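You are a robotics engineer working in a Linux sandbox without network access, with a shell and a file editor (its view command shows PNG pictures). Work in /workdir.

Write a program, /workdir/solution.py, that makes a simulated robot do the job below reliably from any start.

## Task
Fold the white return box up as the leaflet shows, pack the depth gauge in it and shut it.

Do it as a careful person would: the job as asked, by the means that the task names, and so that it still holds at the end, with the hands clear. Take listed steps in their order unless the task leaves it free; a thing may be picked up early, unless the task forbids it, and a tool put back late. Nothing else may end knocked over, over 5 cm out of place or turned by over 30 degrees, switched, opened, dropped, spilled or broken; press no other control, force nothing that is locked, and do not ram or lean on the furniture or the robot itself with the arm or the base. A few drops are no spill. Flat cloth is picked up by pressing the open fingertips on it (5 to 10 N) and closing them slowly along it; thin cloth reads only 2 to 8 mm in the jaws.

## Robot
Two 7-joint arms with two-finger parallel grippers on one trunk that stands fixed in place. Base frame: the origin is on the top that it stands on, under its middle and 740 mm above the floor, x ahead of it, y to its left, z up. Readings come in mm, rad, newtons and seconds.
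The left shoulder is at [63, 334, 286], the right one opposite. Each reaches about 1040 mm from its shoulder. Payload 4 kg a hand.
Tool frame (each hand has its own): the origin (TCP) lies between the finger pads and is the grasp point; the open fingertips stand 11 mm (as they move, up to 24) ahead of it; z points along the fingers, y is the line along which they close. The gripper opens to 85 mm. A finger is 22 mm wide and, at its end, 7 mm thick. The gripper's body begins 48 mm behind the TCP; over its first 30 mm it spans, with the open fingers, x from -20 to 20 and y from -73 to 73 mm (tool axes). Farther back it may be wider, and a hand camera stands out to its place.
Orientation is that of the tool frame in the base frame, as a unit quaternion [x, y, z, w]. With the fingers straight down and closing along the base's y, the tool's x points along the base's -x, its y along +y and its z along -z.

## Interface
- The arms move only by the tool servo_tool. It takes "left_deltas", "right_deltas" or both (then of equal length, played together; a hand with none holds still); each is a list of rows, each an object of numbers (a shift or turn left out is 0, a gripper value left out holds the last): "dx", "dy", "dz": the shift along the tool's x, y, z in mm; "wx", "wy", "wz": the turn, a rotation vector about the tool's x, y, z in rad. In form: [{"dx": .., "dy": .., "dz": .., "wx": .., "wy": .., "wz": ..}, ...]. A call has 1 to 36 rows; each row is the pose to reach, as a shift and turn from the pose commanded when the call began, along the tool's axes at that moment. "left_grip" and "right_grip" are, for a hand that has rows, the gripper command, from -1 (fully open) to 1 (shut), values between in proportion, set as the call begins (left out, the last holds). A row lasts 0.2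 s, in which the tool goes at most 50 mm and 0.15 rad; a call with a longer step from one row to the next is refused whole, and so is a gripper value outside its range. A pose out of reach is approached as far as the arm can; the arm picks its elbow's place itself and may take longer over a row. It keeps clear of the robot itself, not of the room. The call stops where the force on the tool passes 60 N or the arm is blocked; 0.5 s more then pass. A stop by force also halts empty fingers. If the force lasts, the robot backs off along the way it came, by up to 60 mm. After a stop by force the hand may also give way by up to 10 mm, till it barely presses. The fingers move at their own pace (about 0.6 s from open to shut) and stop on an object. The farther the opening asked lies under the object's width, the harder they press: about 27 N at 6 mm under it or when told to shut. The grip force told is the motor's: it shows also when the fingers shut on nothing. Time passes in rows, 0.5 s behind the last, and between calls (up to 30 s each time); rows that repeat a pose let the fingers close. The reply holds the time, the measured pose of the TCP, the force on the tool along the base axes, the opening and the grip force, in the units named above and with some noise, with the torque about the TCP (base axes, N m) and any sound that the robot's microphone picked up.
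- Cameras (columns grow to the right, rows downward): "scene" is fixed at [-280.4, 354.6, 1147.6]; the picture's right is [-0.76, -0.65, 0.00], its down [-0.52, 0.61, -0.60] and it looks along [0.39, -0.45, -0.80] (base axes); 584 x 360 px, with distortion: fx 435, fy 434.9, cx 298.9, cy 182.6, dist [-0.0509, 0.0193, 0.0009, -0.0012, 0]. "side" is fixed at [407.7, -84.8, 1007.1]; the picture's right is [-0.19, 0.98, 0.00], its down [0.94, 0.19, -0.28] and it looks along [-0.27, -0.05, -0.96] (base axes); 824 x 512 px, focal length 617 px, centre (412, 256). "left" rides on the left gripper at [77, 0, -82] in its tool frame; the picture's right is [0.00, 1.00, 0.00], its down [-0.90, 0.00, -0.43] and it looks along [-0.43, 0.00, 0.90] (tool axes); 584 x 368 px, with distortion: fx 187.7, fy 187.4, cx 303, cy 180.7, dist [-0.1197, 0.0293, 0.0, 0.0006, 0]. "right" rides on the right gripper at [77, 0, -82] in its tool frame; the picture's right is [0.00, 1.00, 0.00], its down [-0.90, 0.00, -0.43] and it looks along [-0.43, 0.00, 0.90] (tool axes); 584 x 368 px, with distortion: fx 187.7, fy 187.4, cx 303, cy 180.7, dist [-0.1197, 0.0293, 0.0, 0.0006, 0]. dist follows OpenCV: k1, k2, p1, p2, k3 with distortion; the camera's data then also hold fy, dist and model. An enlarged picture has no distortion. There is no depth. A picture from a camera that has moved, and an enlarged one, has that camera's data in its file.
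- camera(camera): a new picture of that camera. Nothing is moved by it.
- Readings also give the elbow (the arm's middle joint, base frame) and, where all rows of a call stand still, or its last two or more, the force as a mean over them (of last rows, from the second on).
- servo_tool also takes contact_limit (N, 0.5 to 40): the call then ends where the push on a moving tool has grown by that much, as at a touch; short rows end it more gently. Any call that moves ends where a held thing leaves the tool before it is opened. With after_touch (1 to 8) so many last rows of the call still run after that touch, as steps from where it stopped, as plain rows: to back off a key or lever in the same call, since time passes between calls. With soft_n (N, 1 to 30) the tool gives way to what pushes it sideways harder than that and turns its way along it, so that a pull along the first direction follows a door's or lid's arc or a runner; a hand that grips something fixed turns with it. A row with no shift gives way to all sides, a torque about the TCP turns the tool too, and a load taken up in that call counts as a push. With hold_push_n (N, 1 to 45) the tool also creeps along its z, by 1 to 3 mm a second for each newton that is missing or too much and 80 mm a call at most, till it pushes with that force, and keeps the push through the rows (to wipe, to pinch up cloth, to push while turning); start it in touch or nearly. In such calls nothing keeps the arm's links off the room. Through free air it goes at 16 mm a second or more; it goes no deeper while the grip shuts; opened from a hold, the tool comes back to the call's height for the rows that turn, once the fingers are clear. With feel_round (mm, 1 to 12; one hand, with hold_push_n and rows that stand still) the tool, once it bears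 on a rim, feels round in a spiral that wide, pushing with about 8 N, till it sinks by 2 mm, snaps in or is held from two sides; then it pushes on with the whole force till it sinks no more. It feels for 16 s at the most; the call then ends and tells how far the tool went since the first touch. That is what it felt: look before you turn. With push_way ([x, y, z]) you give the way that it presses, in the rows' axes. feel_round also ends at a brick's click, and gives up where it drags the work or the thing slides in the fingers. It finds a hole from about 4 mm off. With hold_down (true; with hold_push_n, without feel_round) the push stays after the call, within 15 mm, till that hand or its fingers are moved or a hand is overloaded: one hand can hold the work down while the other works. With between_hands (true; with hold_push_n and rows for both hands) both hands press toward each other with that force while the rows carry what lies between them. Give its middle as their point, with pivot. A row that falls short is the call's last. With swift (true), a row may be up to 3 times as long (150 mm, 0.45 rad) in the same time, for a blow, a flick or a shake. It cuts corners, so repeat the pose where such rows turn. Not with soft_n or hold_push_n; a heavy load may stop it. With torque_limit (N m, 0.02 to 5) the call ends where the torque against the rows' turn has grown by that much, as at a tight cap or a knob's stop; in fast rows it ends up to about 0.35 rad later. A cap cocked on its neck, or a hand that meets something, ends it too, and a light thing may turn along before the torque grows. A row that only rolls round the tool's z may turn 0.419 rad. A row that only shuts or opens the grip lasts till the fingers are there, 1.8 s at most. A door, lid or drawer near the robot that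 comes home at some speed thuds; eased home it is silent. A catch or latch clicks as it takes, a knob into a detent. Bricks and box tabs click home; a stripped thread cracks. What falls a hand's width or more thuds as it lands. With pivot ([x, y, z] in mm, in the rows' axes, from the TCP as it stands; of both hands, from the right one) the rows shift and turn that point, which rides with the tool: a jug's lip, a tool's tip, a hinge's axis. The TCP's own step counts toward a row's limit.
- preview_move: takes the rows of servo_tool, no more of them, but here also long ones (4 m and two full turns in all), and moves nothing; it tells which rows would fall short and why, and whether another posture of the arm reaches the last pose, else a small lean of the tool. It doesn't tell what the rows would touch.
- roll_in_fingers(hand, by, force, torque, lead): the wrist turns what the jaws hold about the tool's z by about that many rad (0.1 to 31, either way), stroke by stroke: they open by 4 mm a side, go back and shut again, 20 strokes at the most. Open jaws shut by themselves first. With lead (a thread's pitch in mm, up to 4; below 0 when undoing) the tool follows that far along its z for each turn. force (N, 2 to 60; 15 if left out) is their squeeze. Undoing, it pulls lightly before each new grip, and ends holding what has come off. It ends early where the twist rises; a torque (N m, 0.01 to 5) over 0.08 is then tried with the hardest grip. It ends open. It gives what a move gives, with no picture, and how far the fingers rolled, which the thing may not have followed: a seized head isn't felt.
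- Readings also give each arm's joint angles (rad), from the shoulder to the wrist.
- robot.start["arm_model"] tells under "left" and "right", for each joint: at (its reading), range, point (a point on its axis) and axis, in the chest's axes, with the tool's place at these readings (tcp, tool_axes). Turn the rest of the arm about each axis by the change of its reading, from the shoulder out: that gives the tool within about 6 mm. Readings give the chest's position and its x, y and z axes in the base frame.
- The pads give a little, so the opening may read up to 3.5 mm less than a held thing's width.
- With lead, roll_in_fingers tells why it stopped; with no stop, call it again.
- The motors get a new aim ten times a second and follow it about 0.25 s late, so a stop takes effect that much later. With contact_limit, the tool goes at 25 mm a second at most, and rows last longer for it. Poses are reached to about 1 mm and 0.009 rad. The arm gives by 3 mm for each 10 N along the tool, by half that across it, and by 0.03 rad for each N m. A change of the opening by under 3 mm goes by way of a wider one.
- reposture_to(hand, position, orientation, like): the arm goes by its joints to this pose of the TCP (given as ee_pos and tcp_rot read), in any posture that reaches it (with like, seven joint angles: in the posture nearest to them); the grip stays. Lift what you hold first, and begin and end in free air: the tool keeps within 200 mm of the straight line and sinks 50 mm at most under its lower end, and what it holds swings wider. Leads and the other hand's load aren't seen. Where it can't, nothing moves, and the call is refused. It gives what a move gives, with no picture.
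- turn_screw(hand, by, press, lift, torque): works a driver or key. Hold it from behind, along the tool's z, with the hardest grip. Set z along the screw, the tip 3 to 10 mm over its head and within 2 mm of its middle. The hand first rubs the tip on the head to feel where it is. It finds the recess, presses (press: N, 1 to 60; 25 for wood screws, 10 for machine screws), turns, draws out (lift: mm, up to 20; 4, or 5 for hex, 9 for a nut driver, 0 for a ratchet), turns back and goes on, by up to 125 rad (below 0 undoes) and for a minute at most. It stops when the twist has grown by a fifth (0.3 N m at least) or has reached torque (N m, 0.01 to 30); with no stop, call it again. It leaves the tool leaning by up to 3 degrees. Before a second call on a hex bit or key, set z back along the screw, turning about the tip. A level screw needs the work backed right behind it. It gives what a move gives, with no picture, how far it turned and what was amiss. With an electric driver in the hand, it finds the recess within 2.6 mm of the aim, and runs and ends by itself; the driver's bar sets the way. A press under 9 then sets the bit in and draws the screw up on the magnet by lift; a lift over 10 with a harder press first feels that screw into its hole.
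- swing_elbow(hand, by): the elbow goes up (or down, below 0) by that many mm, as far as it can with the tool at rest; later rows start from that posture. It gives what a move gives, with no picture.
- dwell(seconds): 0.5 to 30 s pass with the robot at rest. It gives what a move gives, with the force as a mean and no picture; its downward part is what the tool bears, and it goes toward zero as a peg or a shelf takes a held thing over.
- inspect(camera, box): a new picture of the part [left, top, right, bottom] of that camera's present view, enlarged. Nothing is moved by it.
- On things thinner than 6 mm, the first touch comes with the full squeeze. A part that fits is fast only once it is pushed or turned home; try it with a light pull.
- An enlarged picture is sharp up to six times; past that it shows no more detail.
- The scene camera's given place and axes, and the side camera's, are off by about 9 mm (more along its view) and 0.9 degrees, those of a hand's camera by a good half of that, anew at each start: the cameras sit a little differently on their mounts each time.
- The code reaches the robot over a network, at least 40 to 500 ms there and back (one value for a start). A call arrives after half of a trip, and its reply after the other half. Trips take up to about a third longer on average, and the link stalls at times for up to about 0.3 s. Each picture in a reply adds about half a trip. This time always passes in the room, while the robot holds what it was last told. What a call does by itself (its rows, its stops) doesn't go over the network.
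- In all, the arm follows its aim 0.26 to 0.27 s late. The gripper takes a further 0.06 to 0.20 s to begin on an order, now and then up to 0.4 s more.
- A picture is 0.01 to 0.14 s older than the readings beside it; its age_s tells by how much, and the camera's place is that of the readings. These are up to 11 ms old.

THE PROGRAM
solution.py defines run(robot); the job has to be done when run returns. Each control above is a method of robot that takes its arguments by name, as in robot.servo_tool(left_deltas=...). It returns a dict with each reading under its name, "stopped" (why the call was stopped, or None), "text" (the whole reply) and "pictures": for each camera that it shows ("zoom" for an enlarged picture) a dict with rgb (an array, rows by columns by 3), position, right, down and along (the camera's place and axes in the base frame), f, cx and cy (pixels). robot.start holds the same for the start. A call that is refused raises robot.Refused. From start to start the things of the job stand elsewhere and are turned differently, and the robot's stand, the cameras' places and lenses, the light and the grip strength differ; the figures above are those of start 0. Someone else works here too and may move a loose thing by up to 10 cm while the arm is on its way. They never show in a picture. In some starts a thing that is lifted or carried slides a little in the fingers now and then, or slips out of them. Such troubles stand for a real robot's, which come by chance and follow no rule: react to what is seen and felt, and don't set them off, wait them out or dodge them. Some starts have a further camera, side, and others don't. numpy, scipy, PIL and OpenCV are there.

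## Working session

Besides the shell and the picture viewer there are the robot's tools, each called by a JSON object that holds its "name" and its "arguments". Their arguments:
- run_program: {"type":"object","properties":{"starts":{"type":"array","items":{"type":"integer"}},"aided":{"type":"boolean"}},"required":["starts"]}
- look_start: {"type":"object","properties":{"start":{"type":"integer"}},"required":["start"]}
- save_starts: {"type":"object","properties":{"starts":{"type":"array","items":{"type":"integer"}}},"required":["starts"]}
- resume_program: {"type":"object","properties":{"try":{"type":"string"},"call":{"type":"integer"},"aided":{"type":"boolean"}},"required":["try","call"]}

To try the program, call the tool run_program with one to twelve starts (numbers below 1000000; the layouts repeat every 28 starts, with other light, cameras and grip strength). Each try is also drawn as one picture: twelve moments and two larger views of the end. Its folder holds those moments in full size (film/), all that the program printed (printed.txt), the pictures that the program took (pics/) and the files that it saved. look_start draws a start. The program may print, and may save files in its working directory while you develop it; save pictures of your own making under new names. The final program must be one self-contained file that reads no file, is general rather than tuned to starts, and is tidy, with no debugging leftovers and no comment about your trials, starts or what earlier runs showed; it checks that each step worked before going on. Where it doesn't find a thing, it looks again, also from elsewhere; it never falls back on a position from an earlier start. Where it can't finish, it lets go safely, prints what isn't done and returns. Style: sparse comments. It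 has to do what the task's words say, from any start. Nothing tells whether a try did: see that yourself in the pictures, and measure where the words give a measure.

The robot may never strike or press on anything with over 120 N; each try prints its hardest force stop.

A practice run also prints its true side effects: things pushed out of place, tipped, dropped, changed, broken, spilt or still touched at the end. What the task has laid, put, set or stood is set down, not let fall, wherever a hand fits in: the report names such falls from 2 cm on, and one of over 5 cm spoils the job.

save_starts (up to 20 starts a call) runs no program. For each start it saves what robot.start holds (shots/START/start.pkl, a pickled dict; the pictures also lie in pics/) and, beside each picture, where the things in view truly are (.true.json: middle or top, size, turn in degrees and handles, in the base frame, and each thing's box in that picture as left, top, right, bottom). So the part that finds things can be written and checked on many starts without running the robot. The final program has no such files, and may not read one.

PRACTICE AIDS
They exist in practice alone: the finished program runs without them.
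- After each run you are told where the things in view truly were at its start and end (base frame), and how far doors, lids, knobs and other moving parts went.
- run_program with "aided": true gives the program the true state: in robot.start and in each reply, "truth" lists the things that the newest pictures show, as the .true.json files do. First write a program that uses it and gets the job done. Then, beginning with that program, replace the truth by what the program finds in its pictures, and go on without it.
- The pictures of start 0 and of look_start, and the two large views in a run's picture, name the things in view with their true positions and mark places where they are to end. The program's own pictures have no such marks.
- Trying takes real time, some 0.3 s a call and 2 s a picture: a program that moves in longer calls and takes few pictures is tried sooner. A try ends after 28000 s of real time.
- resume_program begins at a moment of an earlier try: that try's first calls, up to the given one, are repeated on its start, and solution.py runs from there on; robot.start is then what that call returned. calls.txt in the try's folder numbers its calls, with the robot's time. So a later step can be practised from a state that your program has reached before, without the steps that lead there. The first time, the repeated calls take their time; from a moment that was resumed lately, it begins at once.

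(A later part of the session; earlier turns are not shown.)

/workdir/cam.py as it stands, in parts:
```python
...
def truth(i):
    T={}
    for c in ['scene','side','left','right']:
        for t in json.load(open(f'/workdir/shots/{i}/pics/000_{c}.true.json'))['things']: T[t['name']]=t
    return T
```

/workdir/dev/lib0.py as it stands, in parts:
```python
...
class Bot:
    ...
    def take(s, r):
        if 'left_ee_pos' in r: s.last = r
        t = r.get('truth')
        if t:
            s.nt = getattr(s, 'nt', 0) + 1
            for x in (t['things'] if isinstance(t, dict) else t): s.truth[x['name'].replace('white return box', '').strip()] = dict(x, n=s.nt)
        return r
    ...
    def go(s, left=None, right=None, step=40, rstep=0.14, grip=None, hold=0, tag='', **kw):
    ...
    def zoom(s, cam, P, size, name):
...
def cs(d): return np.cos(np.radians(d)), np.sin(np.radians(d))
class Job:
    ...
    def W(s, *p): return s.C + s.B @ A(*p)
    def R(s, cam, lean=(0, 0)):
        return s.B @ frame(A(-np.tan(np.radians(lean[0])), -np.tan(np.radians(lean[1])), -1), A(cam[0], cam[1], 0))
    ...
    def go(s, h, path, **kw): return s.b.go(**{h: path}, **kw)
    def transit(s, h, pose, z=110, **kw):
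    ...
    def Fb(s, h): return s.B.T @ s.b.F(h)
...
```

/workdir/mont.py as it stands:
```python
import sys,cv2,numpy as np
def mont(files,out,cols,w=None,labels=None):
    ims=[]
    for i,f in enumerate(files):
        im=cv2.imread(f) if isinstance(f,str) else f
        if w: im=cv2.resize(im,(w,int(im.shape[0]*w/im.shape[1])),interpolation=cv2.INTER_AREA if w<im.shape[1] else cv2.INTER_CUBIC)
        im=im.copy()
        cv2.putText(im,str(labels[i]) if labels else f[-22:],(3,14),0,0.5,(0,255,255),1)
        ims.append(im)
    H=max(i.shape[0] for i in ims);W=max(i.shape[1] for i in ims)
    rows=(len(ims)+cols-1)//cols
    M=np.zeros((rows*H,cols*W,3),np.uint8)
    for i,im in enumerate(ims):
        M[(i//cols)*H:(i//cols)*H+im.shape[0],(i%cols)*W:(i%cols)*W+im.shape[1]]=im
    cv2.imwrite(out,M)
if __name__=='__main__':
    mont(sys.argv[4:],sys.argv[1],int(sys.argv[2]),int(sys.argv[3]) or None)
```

{"name": "resume_program", "arguments": {"try": "022_start27", "call": 110, "aided": true}}

```text
start 27: the program ran to its end; ended at 382 s after 85 calls; force stops 0; side effects: return box front is still touched; return box roll is still touched; return box lid is still touched; picture: runs/030_start27/film.png
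truly, at the start (base frame, mm): white return box middle [241.0, -110.0, 2.0], turned 81.0 degrees; depth gauge middle [244.0, 254.0, 10.0], turned 22.0 degrees; white return box inside top [240.0, -110.0, 3.0], turned 81.0 degrees; white return box inner wall middle [366.0, -131.0, 2.0], turned to -0.0 degrees (shut 90.0, open 0.0); white return box wall top middle [344.0, -127.0, 2.0], turned to -0.0 degrees (shut 90.0, open 0.0); white return box left front ear middle [306.0, -223.0, 2.0], turned to -0.0 degrees (shut 90.0, open 0.0); white return box front wall middle [321.0, -123.0, 2.0], turned to -0.0 degrees (shut 90.0, open 0.0); white return box right front ear middle [339.0, -24.0, 2.0], turned to -0.0 degrees (shut 90.0, open 0.0); white return box left side middle [225.0, -210.0, 2.0], turned to 0.0 degrees (shut 90.0, open 0.0); white return box right side middle [257.0, -10.0, 2.0], turned to 0.0 degrees (shut 90.0, open 0.0)
truly, at the end (base frame, mm): white return box middle [275.0, 92.0, 3.0], turned -180.0 degrees; depth gauge middle [244.0, 254.0, 10.0], turned 22.0 degrees; white return box inside top [275.0, 91.0, 5.0], turned -180.0 degrees; white return box wall top middle [274.0, 152.0, 41.0], turned to 85.6 degrees (shut 90.0, open 0.0); white return box front wall middle [274.0, 155.0, 21.0], turned to 89.9 degrees (shut 90.0, open 0.0); white return box lid middle [275.0, 77.0, 79.0], turned to 48.1 degrees (shut 90.0, open 0.0); white return box inner wall middle [274.0, 148.0, 22.0], turned to 93.4 degrees (shut 90.0, open 0.0); white return box lid flap middle [275.0, 134.0, 107.0], turned to 70.1 degrees (shut 90.0, open 0.0); white return box left front ear middle [332.0, 151.0, 22.0], turned to 90.2 degrees (shut 90.0, open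 0.0); white return box right lid wing middle [191.0, 87.0, 71.0], turned to 60.3 degrees (shut 90.0, open 0.0); white return box left lid wing middle [360.0, 87.0, 72.0], turned to 54.2 degrees (shut 90.0, open 0.0); white return box back wall middle [275.0, 32.0, 25.0], turned to 91.6 degrees (shut 90.0, open 0.0); white return box left side middle [357.0, 94.0, 23.0], turned to 88.4 degrees (shut 90.0, open 0.0); white return box left back ear middle [336.0, 42.0, 25.0], turned to 106.8 degrees (shut 90.0, open 0.0); white return box right back ear middle [214.0, 41.0, 25.0], turned to 107.3 degrees (shut 90.0, open 0.0); white return box right side middle [193.0, 93.0, 23.0], turned to 88.5 degrees (shut 90.0, open 0.0)
truly, parts that move: white return box inner wall turns from 90 (shut) to 0 (open) degrees: -0 at the start, -0 to 96.7 on the way, 93.4 at the end; white return box wall top turns from 90 (shut) to 0 (open) degrees: -0 at the start, -0 to 85.6 on the way, 85.6 at the end; white return box left front ear turns from 90 (shut) to 0 (open) degrees: -0 at the start, -0 to 90.2 on the way, 90.2 at the end; white return box front wall turns from 90 (shut) to 0 (open) degrees: -0 at the start, -0 to 89.9 on the way, 89.9 at the end; white return box right front ear turns from 90 (shut) to 0 (open) degrees: -0 at the start, -0 to 89.5 on the way, 89.5 at the end; white return box left side turns from 90 (shut) to 0 (open) degrees: 0 at the start, 0 to 88.6 on the way, 88.4 at the end; white return box right side turns from 90 (shut) to 0 (open) degrees: 0 at the start, 0 to 89.5 on the way, 88.5 at the end; white return box back wall turns from 90 (shut) to 0 (open) degrees: 1 at the start, -0.3 to 91.6 on the way, 91.6 at the end
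carry   t=226.4 | l err[ 0.8 -1.1  1.4] 0.1d F[ 0.1 -0.1 -0.3] o9.5  
    fw=89 iw=95 lbe=82 lfe=90 ls=88 rbe=82 rs=90 wt=84 [346.0, -3.0, 2.0] 90.0 0
press   t=237.7 | l err[-0.3 -0.3 11.1] 0.5d F[-0.8  1.4 31.6] o0.1  
   edge 30.3 r 20.8 z 0.1 [-14.1  -0.8   0.7] [-14.2   0.5   1.2] [-11.9   0.9   3. ]
    llw=62 [346.0, -3.0, 2.0] 90.0 0
press   t=265.6 | r err[ 0.3  1.4 10.3] 0.5d F[ 0.5 -3.2 32.4] o0.0  
   edge 31.5 r 21.7 z 0.0 [15.3 -5.2  7.4] [15.5 -0.8 -0.1] [15.2 -2.4  3.9]
    rlw=64 [344.0, -1.0, 2.0] 91.0 0
carry   t=302.7 | l err[0.1 0.3 1.4] 0.2d F[-0.  -0.2  0.5] o9.8  
    rfe=90 [273.0, 90.0, 2.0] 180.0 0
press   t=314.7 | l err[ 0.6 -1.1 10.4] 0.6d F[-3.5  3.8 30.4] o0.0  
   edge 30.7 r 20.6 z 0.0 [-0.7 16.2  6.4] [-0.2 16.2  2.4] [-1.6  9.2  2.3]
    lid flap=70 [274.0, 90.0, 2.0] 180.0 0
press   t=341.2 | l err[ 0.6 -0.4 10.1] 0.4d F[-0.9 -2.8 25.2] o0.0  
grip    t=347.3 | r err[-1.3  1.1  0.9] 0.3d F[-1.2  0.6  2.1] o3.2  
w60     t=350.7 | r err[-0.1  0.4 -0. ] 0.3d F[-1.8  0.9 -5.9] o3.2  
    bw=56 lbe=86 llw=89 lid=4 rbe=86 [275.0, 91.0, 2.0] -180.0 0
    bw=25 lbe=82 llw=62 lid=-1 rbe=82 [275.0, 91.0, 1.0] -180.0 0
hold    t=364.8 | l err[0.3 0.5 4.8] 0.8d F[ 1.3  1.2 13.4] o0.0  
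    bw=80 lbe=88 lid=9 rbe=89 [275.0, 92.0, 3.0] -180.0 1
lid20   t=377.5 | r err[ 0.  -1.1  0.3] 0.2d F[-0.7 -0.9  0.8] o0.0  
    bw=91 lbe=90 lid=18 [275.0, 92.0, 2.0] -180.0 1
lid40   t=379.8 | r err[-0.8 -0.   0.1] 0.2d F[ 0.5 -1.3  1.1] o0.0  
    lid=38 [275.0, 92.0, 2.0] -180.0 1
lid58   t=381.9 | r err[ 0.1 -3.3  9.9] 0.4d F[ -2.3 -15.4  25.3] o0.0  
    lbe=106 llw=54 lid=48 rbe=106 rlw=60 [275.0, 92.0, 3.0] -180.0 2
```

```bash
cd /workdir/runs/030_start27; ls z*; python3 ../../mont.py ../../v/a.png 2 680 z06_b.png z09_b.png z11_b.png z12_b.png
```

```text
z01_b.png
z02_b.png
z03_b.png
z04_b.png
z05_b.png
z06_b.png
z07_b.png
z08_b.png
z09_b.png
z10_b.png
z11_b.png[ WARN:0@0.116] global loadsave.cpp:275 findDecoder imread_('z12_b.png'): can't open/read file: check file path/integrity
Traceback (most recent call last):
  File "/workdir/runs/030_start27/../../mont.py", line 17, in <module>
    mont(sys.argv[4:],sys.argv[1],int(sys.argv[2]),int(sys.argv[3]) or None)
    ~~~~^^^^^^^^^^^^^^^^^^^^^^^^^^^^^^^^^^^^^^^^^^^^^^^^^^^^^^^^^^^^^^^^^^^^
  File "/workdir/runs/030_start27/../../mont.py", line 6, in mont
    if w: im=cv2.resize(im,(w,int(im.shape[0]*w/im.shape[1])),interpolation=cv2.INTER_AREA if w<im.shape[1] else cv2.INTER_CUBIC)
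                                  ^^^^^^^^
AttributeError: 'NoneType' object has no attribute 'shape'
```

View /workdir/v/a.png

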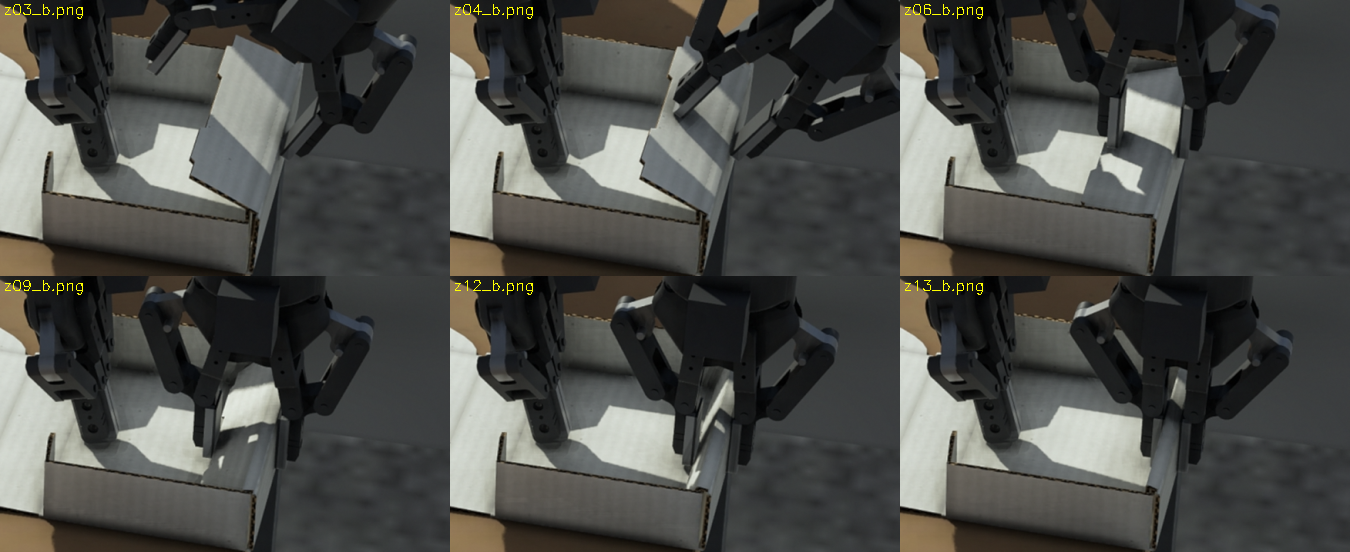

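```bash
cd /workdir/runs/030_start27; python3 ../../mont.py ../../v/b.png 2 680 z05_b.png z09_b.png z10_b.png z11_b.png
```

```text
(no output)
```

View /workdir/v/b.png

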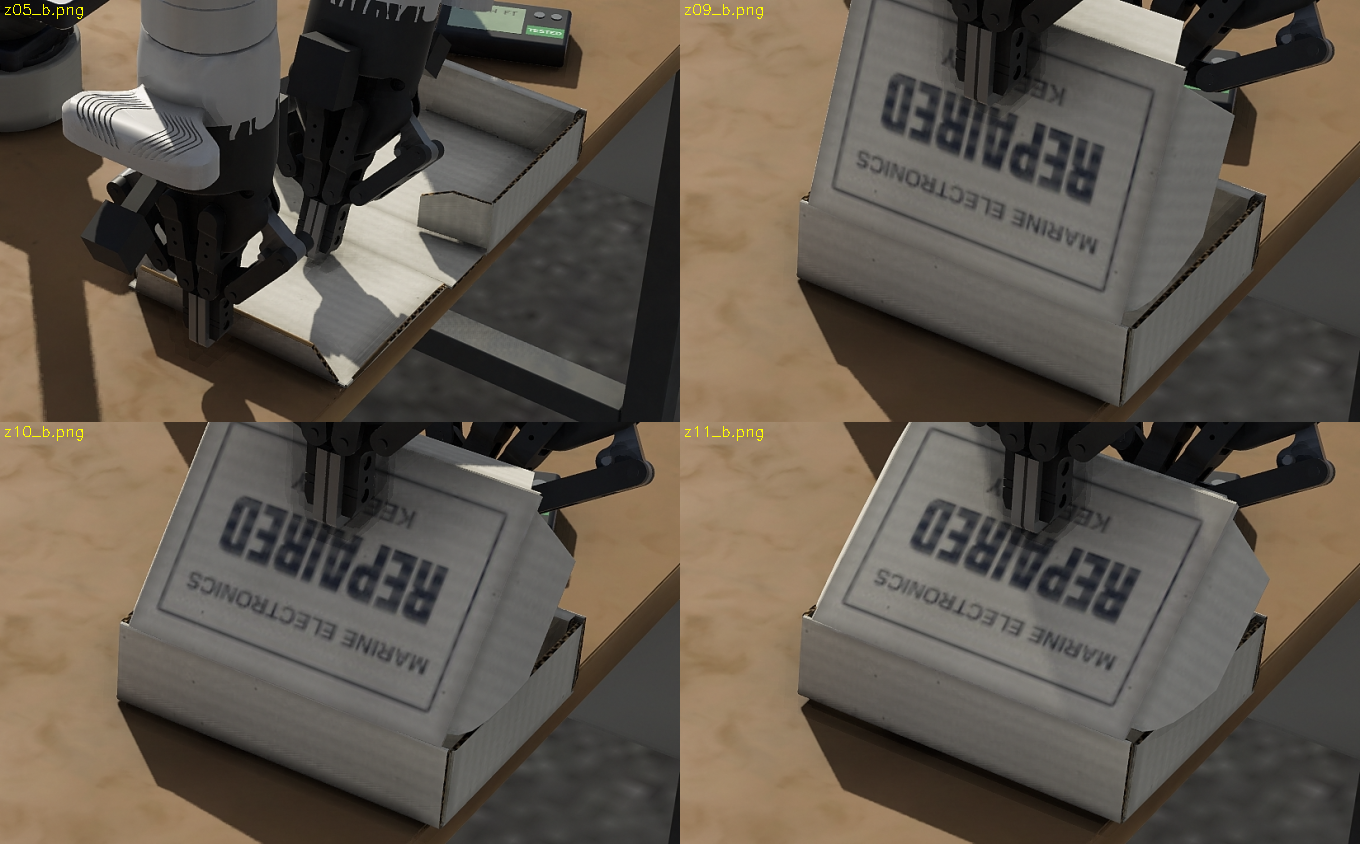

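```bash
cd /workdir; cat > dev/e16.py <<'E'
def run(robot):
    b = Bot(robot); j = Job(b, (272, 89), 180)
    def ang():
        b.zoom('side', j.W(0, 200, 20), 200, 'f'); return b.truth['lid flap']['now']
    h = 'right'; R = j.R((0, 1))
    T = lambda y, z: j.T((0, 213.7 + y, z), R)
    def back(t, hold=1):
        j.transit(h, T(-22, 24), z=70)
        j.go(h, [T(25 * cs(a)[0] - 1.5 * cs(a)[1] - 11, 1.5 + 25 * cs(a)[1] + 1.5 * cs(a)[0]) for a in np.linspace(100, t, 10)], hold=3)
        if hold > 1: b.take(robot.dwell(seconds=hold))
        a = ang(); f = j.Fb(h)
        j.go(h, [T(25 * cs(a)[0] - 1.5 * cs(a)[1] - 11, 1.5 + 25 * cs(a)[1] + 1.5 * cs(a)[0]) for a in np.linspace(t, 110, 8)], hold=3)
        print('back to', a, f, 'rest', ang())
    def fwd(ts, hold=1):
        j.transit(h, T(45, 15), z=70)
        j.go(h, [T(30 * cs(50)[0] + 11, 18), T(30 * cs(70)[0] + 11, 23)])
        for t in ts:
            j.go(h, [T(25 * cs(a)[0] + 1.5 * cs(a)[1] + 11, 1.5 + 25 * cs(a)[1] - 1.5 * cs(a)[0]) for a in (t - 15, t)], step=4, hold=2)
            b.take(robot.dwell(seconds=hold)); f = j.Fb(h); a = ang()
            print('  at', a, f, 'M %.0f' % (25 * (f[1] * cs(a)[1] - f[2] * cs(a)[0])))
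        j.go(h, [T(25 * cs(a)[0] + 1.5 * cs(a)[1] + 11, 1.5 + 25 * cs(a)[1] - 1.5 * cs(a)[0]) for a in np.linspace(t, 80, 5)] + [T(40, 22)], hold=3)
        print('fwd rest', ang())
    fwd((110, 130, 150))
    back(45); back(20); back(0, 10)
    fwd((92,), 10)
    fwd((110, 130, 150))
    for k in range(2): back(0); fwd((92, 150))
E
cat dev/lib0.py dev/e16.py > solution.py
```

```text
(no output)
```

{"name": "resume_program", "arguments": {"try": "024_start27", "call": 184, "aided": true}}

```text
start 27: the program ran to its end; ended at 479 s after 80 calls; force stops 0; side effects: return box lid is still touched; picture: runs/031_start27/film.png
truly, at the start (base frame, mm): white return box middle [241.0, -110.0, 2.0], turned 81.0 degrees; depth gauge middle [244.0, 254.0, 10.0], turned 22.0 degrees; white return box inside top [240.0, -110.0, 3.0], turned 81.0 degrees; white return box inner wall middle [366.0, -131.0, 2.0], turned to -0.0 degrees (shut 90.0, open 0.0); white return box wall top middle [344.0, -127.0, 2.0], turned to -0.0 degrees (shut 90.0, open 0.0); white return box left front ear middle [306.0, -223.0, 2.0], turned to -0.0 degrees (shut 90.0, open 0.0); white return box front wall middle [321.0, -123.0, 2.0], turned to -0.0 degrees (shut 90.0, open 0.0); white return box right front ear middle [339.0, -24.0, 2.0], turned to -0.0 degrees (shut 90.0, open 0.0); white return box left side middle [225.0, -210.0, 2.0], turned to 0.0 degrees (shut 90.0, open 0.0); white return box right side middle [257.0, -10.0, 2.0], turned to 0.0 degrees (shut 90.0, open 0.0)
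truly, at the end (base frame, mm): white return box middle [272.0, 89.0, 2.0], turned 180.0 degrees; depth gauge middle [244.0, 254.0, 10.0], turned 22.0 degrees; white return box inside top [272.0, 87.0, 3.0], turned 180.0 degrees; white return box lid middle [271.0, -68.0, 1.0], turned to 0.2 degrees (shut 90.0, open 0.0); white return box lid flap middle [270.0, -139.0, 7.0], turned to 23.1 degrees (shut 90.0, open 0.0); white return box back wall middle [272.0, 8.0, 1.0], turned to -0.2 degrees (shut 90.0, open 0.0); white return box left back ear middle [332.0, 27.0, 21.0], turned to 81.8 degrees (shut 90.0, open 0.0); white return box right back ear middle [212.0, 28.0, 21.0], turned to 82.1 degrees (shut 90.0, open 0.0); white return box left lid wing middle [348.0, -71.0, 16.0], turned to 90.7 degrees (shut 90.0, open 0.0); white return box right lid wing middle [194.0, -70.0, 16.0], turned to 89.5 degrees (shut 90.0, open 0.0); white return box left side middle [354.0, 88.0, 21.0], turned to 88.7 degrees (shut 90.0, open 0.0); white return box right side middle [191.0, 90.0, 21.0], turned to 89.3 degrees (shut 90.0, open 0.0); white return box inner wall middle [273.0, 144.0, 22.0], turned to 92.1 degrees (shut 90.0, open 0.0); white return box wall top middle [273.0, 148.0, 41.0], turned to 86.9 degrees (shut 90.0, open 0.0)
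truly, parts that move: white return box inner wall turns from 90 (shut) to 0 (open) degrees: -0 at the start, -0 to 92.3 on the way, 92.1 at the end; white return box wall top turns from 90 (shut) to 0 (open) degrees: -0 at the start, -0 to 86.9 on the way, 86.9 at the end; white return box left front ear turns from 90 (shut) to 0 (open) degrees: -0 at the start, -0 to -0 on the way, -0 at the end; white return box front wall turns from 90 (shut) to 0 (open) degrees: -0 at the start, -0 to 89.2 on the way, 89.2 at the end; white return box right front ear turns from 90 (shut) to 0 (open) degrees: -0 at the start, -0 to -0 on the way, -0 at the end; white return box left side turns from 90 (shut) to 0 (open) degrees: 0 at the start, 0 to 88.7 on the way, 88.7 at the end; white return box right side turns from 90 (shut) to 0 (open) degrees: 0 at the start, 0 to 89.4 on the way, 89.3 at the end; white return box lid flap turns from 90 (shut) to 0 (open) degrees: 89.1 at the start, 0 to 146.4 on the way, 23.1 at the end
  at 106.0 [-0.5  1.1  0.2] M 28
  at 126.6 [-0.9  0.9  1.3] M 37
  at 146.1 [1.1 1.1 1.8] M 53
fwd rest 89.1
back to 44.3 [ 0.4 -1.6  0.6] rest 69.6
back to 17.9 [ 0.6 -0.6  1.2] rest 45.8
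back to 0.1 [-0.2  1.8  3.8] rest 23.2
  at 23.2 [0.1 0.  0.1] M -2
fwd rest 23.2
  at 23.2 [-0.1  0.1  0.1] M -0
  at 23.2 [-0.1  0.1 -0. ] M 2
  at 23.2 [-0.2  0.1  0. ] M 1
fwd rest 23.2
back to 4.1 [-0.5 -0.1  0.7] rest 23.2
  at 23.2 [-0.1 -0.   0.1] M -3
  at 23.2 [-0.2  0.2  0. ] M 1
fwd rest 23.2
back to 0.0 [ 0.4 -0.9  3.3] rest 23.1
  at 23.1 [-0.1 -0.   0. ] M -0
  at 23.1 [ 0.2  0.1 -0.1] M 3
fwd rest 23.1
```

```bash
cd /workdir; ls; ls dev runs; cat dev/lib0.py
```

```text
cam.py
dev
mont.py
pics
runs
shots
solution.py
start0
v
dev:
e1.py
e10.py
e11.py
e12.py
e13.py
e14.py
e15.py
e16.py
e2.py
e3.py
e4.py
e5.py
e6.py
e7.py
e8.py
e9.py
lib0.py

runs:
003_start6
003_start7
004_start8
005_start27
006_start27
007_start27
008_start27
009_start27
010_start27
011_start27
012_start27
013_start27
014_start27
015_start27
016_start27
017_start27
018_start27
019_start27
020_start27
021_start27
022_start27
023_start27
024_start27
025_start27
026_start27
027_start27
028_start27
029_start27
030_start27
031_start27
import numpy as np, cv2, time
from scipy.spatial.transform import Rotation as Rot
np.set_printoptions(precision=1, suppress=True, linewidth=200)
A = lambda *v: np.array(v, float)
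def rv(v): return Rot.from_rotvec(v).as_matrix()
def rlog(R): return Rot.from_matrix(R).as_rotvec()
def rz(d): return rv(A(0, 0, np.radians(d)))
def rx(d): return rv(A(np.radians(d), 0, 0))
def ry(d): return rv(A(0, np.radians(d), 0))
def unit(v): return np.asarray(v, float) / np.linalg.norm(v)
def frame(z, x):
    z = unit(z); x = unit(np.asarray(x, float) - z * np.dot(x, z))
    return np.stack([x, np.cross(z, x), z], 1)
def gripv(mm): return float(np.clip(1 - mm / 42.5, -1, 1))
class Bot:
    def __init__(s, robot):
        s.r = robot; s.last = robot.start; s.cmd = {}; s.truth = {}; s.shown = {}; s.n = 0; s.cams = {k: v for k, v in robot.start.get('pictures', {}).items() if k in ('scene', 'side')}
        s.take(robot.start)
        for h in ('left', 'right'): s.sync(h)
    def take(s, r):
        if 'left_ee_pos' in r: s.last = r
        t = r.get('truth')
        if t:
            s.nt = getattr(s, 'nt', 0) + 1
            for x in (t['things'] if isinstance(t, dict) else t): s.truth[x['name'].replace('white return box', '').strip()] = dict(x, n=s.nt)
        return r
    def pose(s, h): return np.array(s.last[h + '_ee_pos']), Rot.from_quat(s.last[h + '_tcp_rot']).as_matrix()
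    def sync(s, h): s.cmd[h] = s.pose(h)
    def F(s, h): return np.array(s.last.get(h + '_mean force', s.last[h + '_contact_force']))
    def go(s, left=None, right=None, step=40, rstep=0.14, grip=None, hold=0, tag='', **kw):
        paths = {h: [s.cmd[h]] + (p if isinstance(p, list) else [p]) for h, p in (('left', left), ('right', right)) if p is not None}
        n = max(len(p) for p in paths.values())
        for p in paths.values(): p += [p[-1]] * (n - len(p))
        rows = {h: [] for h in paths}
        for i in range(1, n):
            k = 1
            for p in paths.values():
                k = max(k, int(np.ceil(np.linalg.norm(p[i][0] - p[i-1][0]) / step)), int(np.ceil(np.linalg.norm(rlog(p[i-1][1].T @ p[i][1])) / rstep)))
            for h, p in paths.items():
                w = rlog(p[i-1][1].T @ p[i][1])
                rows[h] += [(p[i-1][0] + (p[i][0] - p[i-1][0]) * j / k, p[i-1][1] @ rv(w * j / k)) for j in range(1, k + 1)]
        for h in rows: rows[h] += [rows[h][-1]] * hold
        N = len(next(iter(rows.values())))
        for a in range(0, N, 36):
            args = dict(kw)
            for h in rows:
                p0, R0 = s.cmd[h]
                args[h + '_deltas'] = [dict(zip(('dx', 'dy', 'dz', 'wx', 'wy', 'wz'), map(float, np.r_[R0.T @ (p - p0), rlog(R0.T @ R)]))) for p, R in rows[h][a:a + 36]]
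                if grip and h in grip: args[h + '_grip'] = gripv(grip[h])
            r = s.take(s.r.servo_tool(**args))
            for h in rows:
                s.cmd[h] = rows[h][a:a + 36][-1]
                if 'hold_push_n' in kw: s.sync(h)
            if r['stopped']:
                for h in ('left', 'right'): s.sync(h)
                break
        extra = [l for l in r['text'].split('\n') if not l.startswith(('left_', 'right_', 'time', 'chest', 'left joints', 'right joints', 'heard', 'stops so'))]
        if extra: print('TEXT', extra)
        if tag not in ('transit', 'up', '') or r['stopped'] or 'reach' in r['text'] or r.get('heard'): print('%-7s t=%.1f' % (tag, r['time']), *['| %s err%s %.1fd F%s o%.1f' % (h[0], s.pose(h)[0] - rows[h][-1][0], np.degrees(np.linalg.norm(rlog(s.pose(h)[1].T @ rows[h][-1][1]))), s.F(h), r[h + '_opening']) for h in rows], (r['stopped'] or '')[:60], r.get('heard', '') or '')
        return r
    def zoom(s, cam, P, size, name):
        if cam not in s.cams: s.cams[cam] = s.take(s.r.camera(camera=cam))['pictures'][cam]
        c = s.cams[cam]
        d = np.asarray(P) - c['position']; z = d @ c['along']
        u, v, w = c['f'] * (d @ c['right']) / z + c['cx'], c['f'] * (d @ c['down']) / z + c['cy'], c['f'] * size / z / 2
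        H, W = c['rgb'].shape[:2]
        r = s.take(s.r.inspect(camera=cam, box=[int(max(0, u - w)), int(max(0, v - w * .62)), int(min(W, u + w)), int(min(H, v + w * .62))]))
        s.n += 1
        cv2.imwrite('z%02d_%s.png' % (s.n, name), r['pictures']['zoom']['rgb'][..., ::-1])
        return r
    def angles(s):
        print('   ', ' '.join('%s%s=%.0f' % (''.join(w[0] for w in k.split()) if k not in ('lid', 'lid flap') else k, '' if v['n'] == s.nt else '?', v['now']) for k, v in sorted(s.truth.items()) if 'now' in v and abs(v['now'] - s.shown.get(k, 0)) > 1.5 and not s.shown.update({k: v['now']})), s.truth['']['centre'], s.truth['']['yaw'], s.truth['']['tilt'])
    def box(s):
        T = s.truth['']; C = A(*T['centre'][:2], 0); B = rz(T['yaw'])
        return (lambda *p: C + B @ A(*p)), B
    def look(s, cam='scene'):
        s.take(s.r.camera(camera=cam)); s.angles()
def tip(P, R, off=(0, 0, 24)): return np.asarray(P, float) - R @ A(*off), R
def cs(d): return np.cos(np.radians(d)), np.sin(np.radians(d))
class Job:
    def __init__(s, b, C, yaw):
        s.b = b; s.set(C, yaw)
    def set(s, C, yaw): s.C = A(C[0], C[1], 0); s.B = rz(yaw)
    def W(s, *p): return s.C + s.B @ A(*p)
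    def R(s, cam, lean=(0, 0)):
        return s.B @ frame(A(-np.tan(np.radians(lean[0])), -np.tan(np.radians(lean[1])), -1), A(cam[0], cam[1], 0))
    def T(s, p, R): return tip(s.W(*p), R)
    def tipof(s, h):
        p, R = s.b.pose(h); return s.B.T @ (p + R @ A(0, 0, 24) - s.C)
    def see(s, cam='scene', p=(0, 0, 20), size=400, name='b'):
        s.b.zoom(cam, s.W(*p), size, name); s.b.angles()
        s.set(s.b.truth['']['centre'], s.b.truth['']['yaw'])
    def go(s, h, path, **kw): return s.b.go(**{h: path}, **kw)
    def transit(s, h, pose, z=110, **kw):
        p0, R0 = s.b.cmd[h]; p1, R1 = pose
        hi = lambda p: A(p[0], p[1], max(p[2], z))
        lim = s.b.last.get(h + " joints allow a turn about the tool's z of") or s.lim.get(h, [6, -6]) if hasattr(s, 'lim') else s.b.last.get(h + " joints allow a turn about the tool's z of", [6, -6])
        x = R0.T @ R1[:, 0]; roll = np.arctan2(x[1], x[0])
        if roll > lim[0]: roll -= 2 * np.pi
        elif roll < lim[1]: roll += 2 * np.pi
        Re = R1 @ rv(A(0, 0, -roll)); w = rlog(R0.T @ Re)
        path = [(hi(p0), R0)] + [(hi(p0) + (hi(p1) - hi(p0)) * t, R0 @ rv(w * t) @ rv(A(0, 0, roll * t))) for t in (.25, .5, .75, 1)] + [pose]
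        r = s.go(h, path, hold=2, tag='transit', **kw)
        s.b.sync(h)
        return r
    def Fb(s, h): return s.B.T @ s.b.F(h)
    def hold(s, h, p, R, n=25):
        s.transit(h, s.T((p[0], p[1], 12), R), grip={h: 0})
        q = A(p[0], p[1], -3)
        s.go(h, s.T(q, R), step=4, hold=2)
        for k in range(1):
            q += 0.35 * (s.Fb(h) - A(0, 0, n))
            s.go(h, s.T(q, R), step=4, hold=2, tag='press')
    def lift(s, h, H, d, L, R, n=16, upto=55, first=28):
        P = lambda r, z: s.T((H[0] + d[0] * (r + 11), H[1] + d[1] * (r + 11), z), R)
        fo = lambda: s.Fb(h)[:2] @ A(*d)
        s.transit(h, P(L + 6, 6), grip={h: 0})
        for attempt in range(3):
            r = L - 5
            s.go(h, [P(L + 6, -0.3), P(L + 3, -0.3), P(r, -0.3)], step=3, hold=2)
            for k in range(3):
                if fo() > n - 2: break
                r -= (n - fo()) * 0.5
                s.go(h, P(r, -0.3), step=3, hold=2)
            e = (s.tipof(h)[:2] - H) @ A(*d) - 11
            print('   edge %.1f r %.1f z %.1f' % (e, r, s.tipof(h)[2]), s.Fb(h), end=' ')
            arc = lambda t: P(r - L * (1 - cs(t)[0]), L * cs(t)[1])
            s.go(h, [arc(t) for t in np.linspace(0, first, 8)], hold=3)
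            print(s.Fb(h), end=' '); ok = fo() > 4
            s.go(h, [P(L + 6, L * cs(first)[1] - 3), P(L + 6, 0.5)], step=8)
            if ok: break
            n += 3
        t0 = 11
        arc = lambda t: P(L * cs(t)[0] - 5, 0.5 + L * (cs(t)[1] - cs(t0)[1]))
        s.go(h, [P(L + 1, 0.5)] + [arc(t) for t in np.linspace(t0, upto, 9)], step=4, hold=2)
        print(s.Fb(h))
        return P
    def fold(s, P, t, L, rise=0, m=None):
        c, n = cs(t); m = m or L * cs(11)[1]; k = min(1, (t - 45) / 45)
        if t <= 90: return P(L * c - 5 + 5 * k, 0.5 + L * n - m + rise * k)
        return P((L - m) * c + 1.5 * n - 1.5, 0.5 + rise + (L - m) * n - 1.5 * c)
    def carry(s, h, C, yaw, cam=1, X=0):
        R = s.R((cam, 0))
        s.transit(h, s.T((X, -58, 60), R), grip={h: 36})
        s.go(h, s.T((X, -58, 14), R), hold=1)
        s.go(h, s.T((X, -58, 14), R), hold=3, grip={h: 0})
        C0 = s.C[:2].copy(); y0 = np.degrees(np.arctan2(s.B[1, 0], s.B[0, 0])); path = []
        for t in np.linspace(0, 1, 12)[1:]:
            s.set(C0 + (A(*C) - C0) * t, y0 + (yaw - y0) * t); path.append(s.T((X, -58, 14), s.R((cam, 0))))
        s.go(h, path, step=20, rstep=.1, hold=2, tag='carry')
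    def letgo(s, h):
        p, R = s.b.cmd[h]
        s.go(h, (p, R), hold=2, grip={h: 36}); s.go(h, (p + A(0, 0, 70), R))
    def ear(s, h, sx, sy, R, top=152, r=32, z=7):
        def P(psi, z=z, off=14.3):
            c, n = cs(psi)
            return s.T((sx * (82 - r * n + off * c), sy * (58.2 + r * c + off * n), z), R)
        s.transit(h, P(-50, off=17), z=90)
        s.go(h, [P(t) for t in np.linspace(-40, top, 14)], hold=8)
        s.go(h, [P(t) for t in np.linspace(top - 15, 55, 6)] + [P(55, 60)])
def reach(w): return 24.1 - 55 * (1 - np.sqrt(1 - ((w / 2 - 5) / 57.15) ** 2))
```

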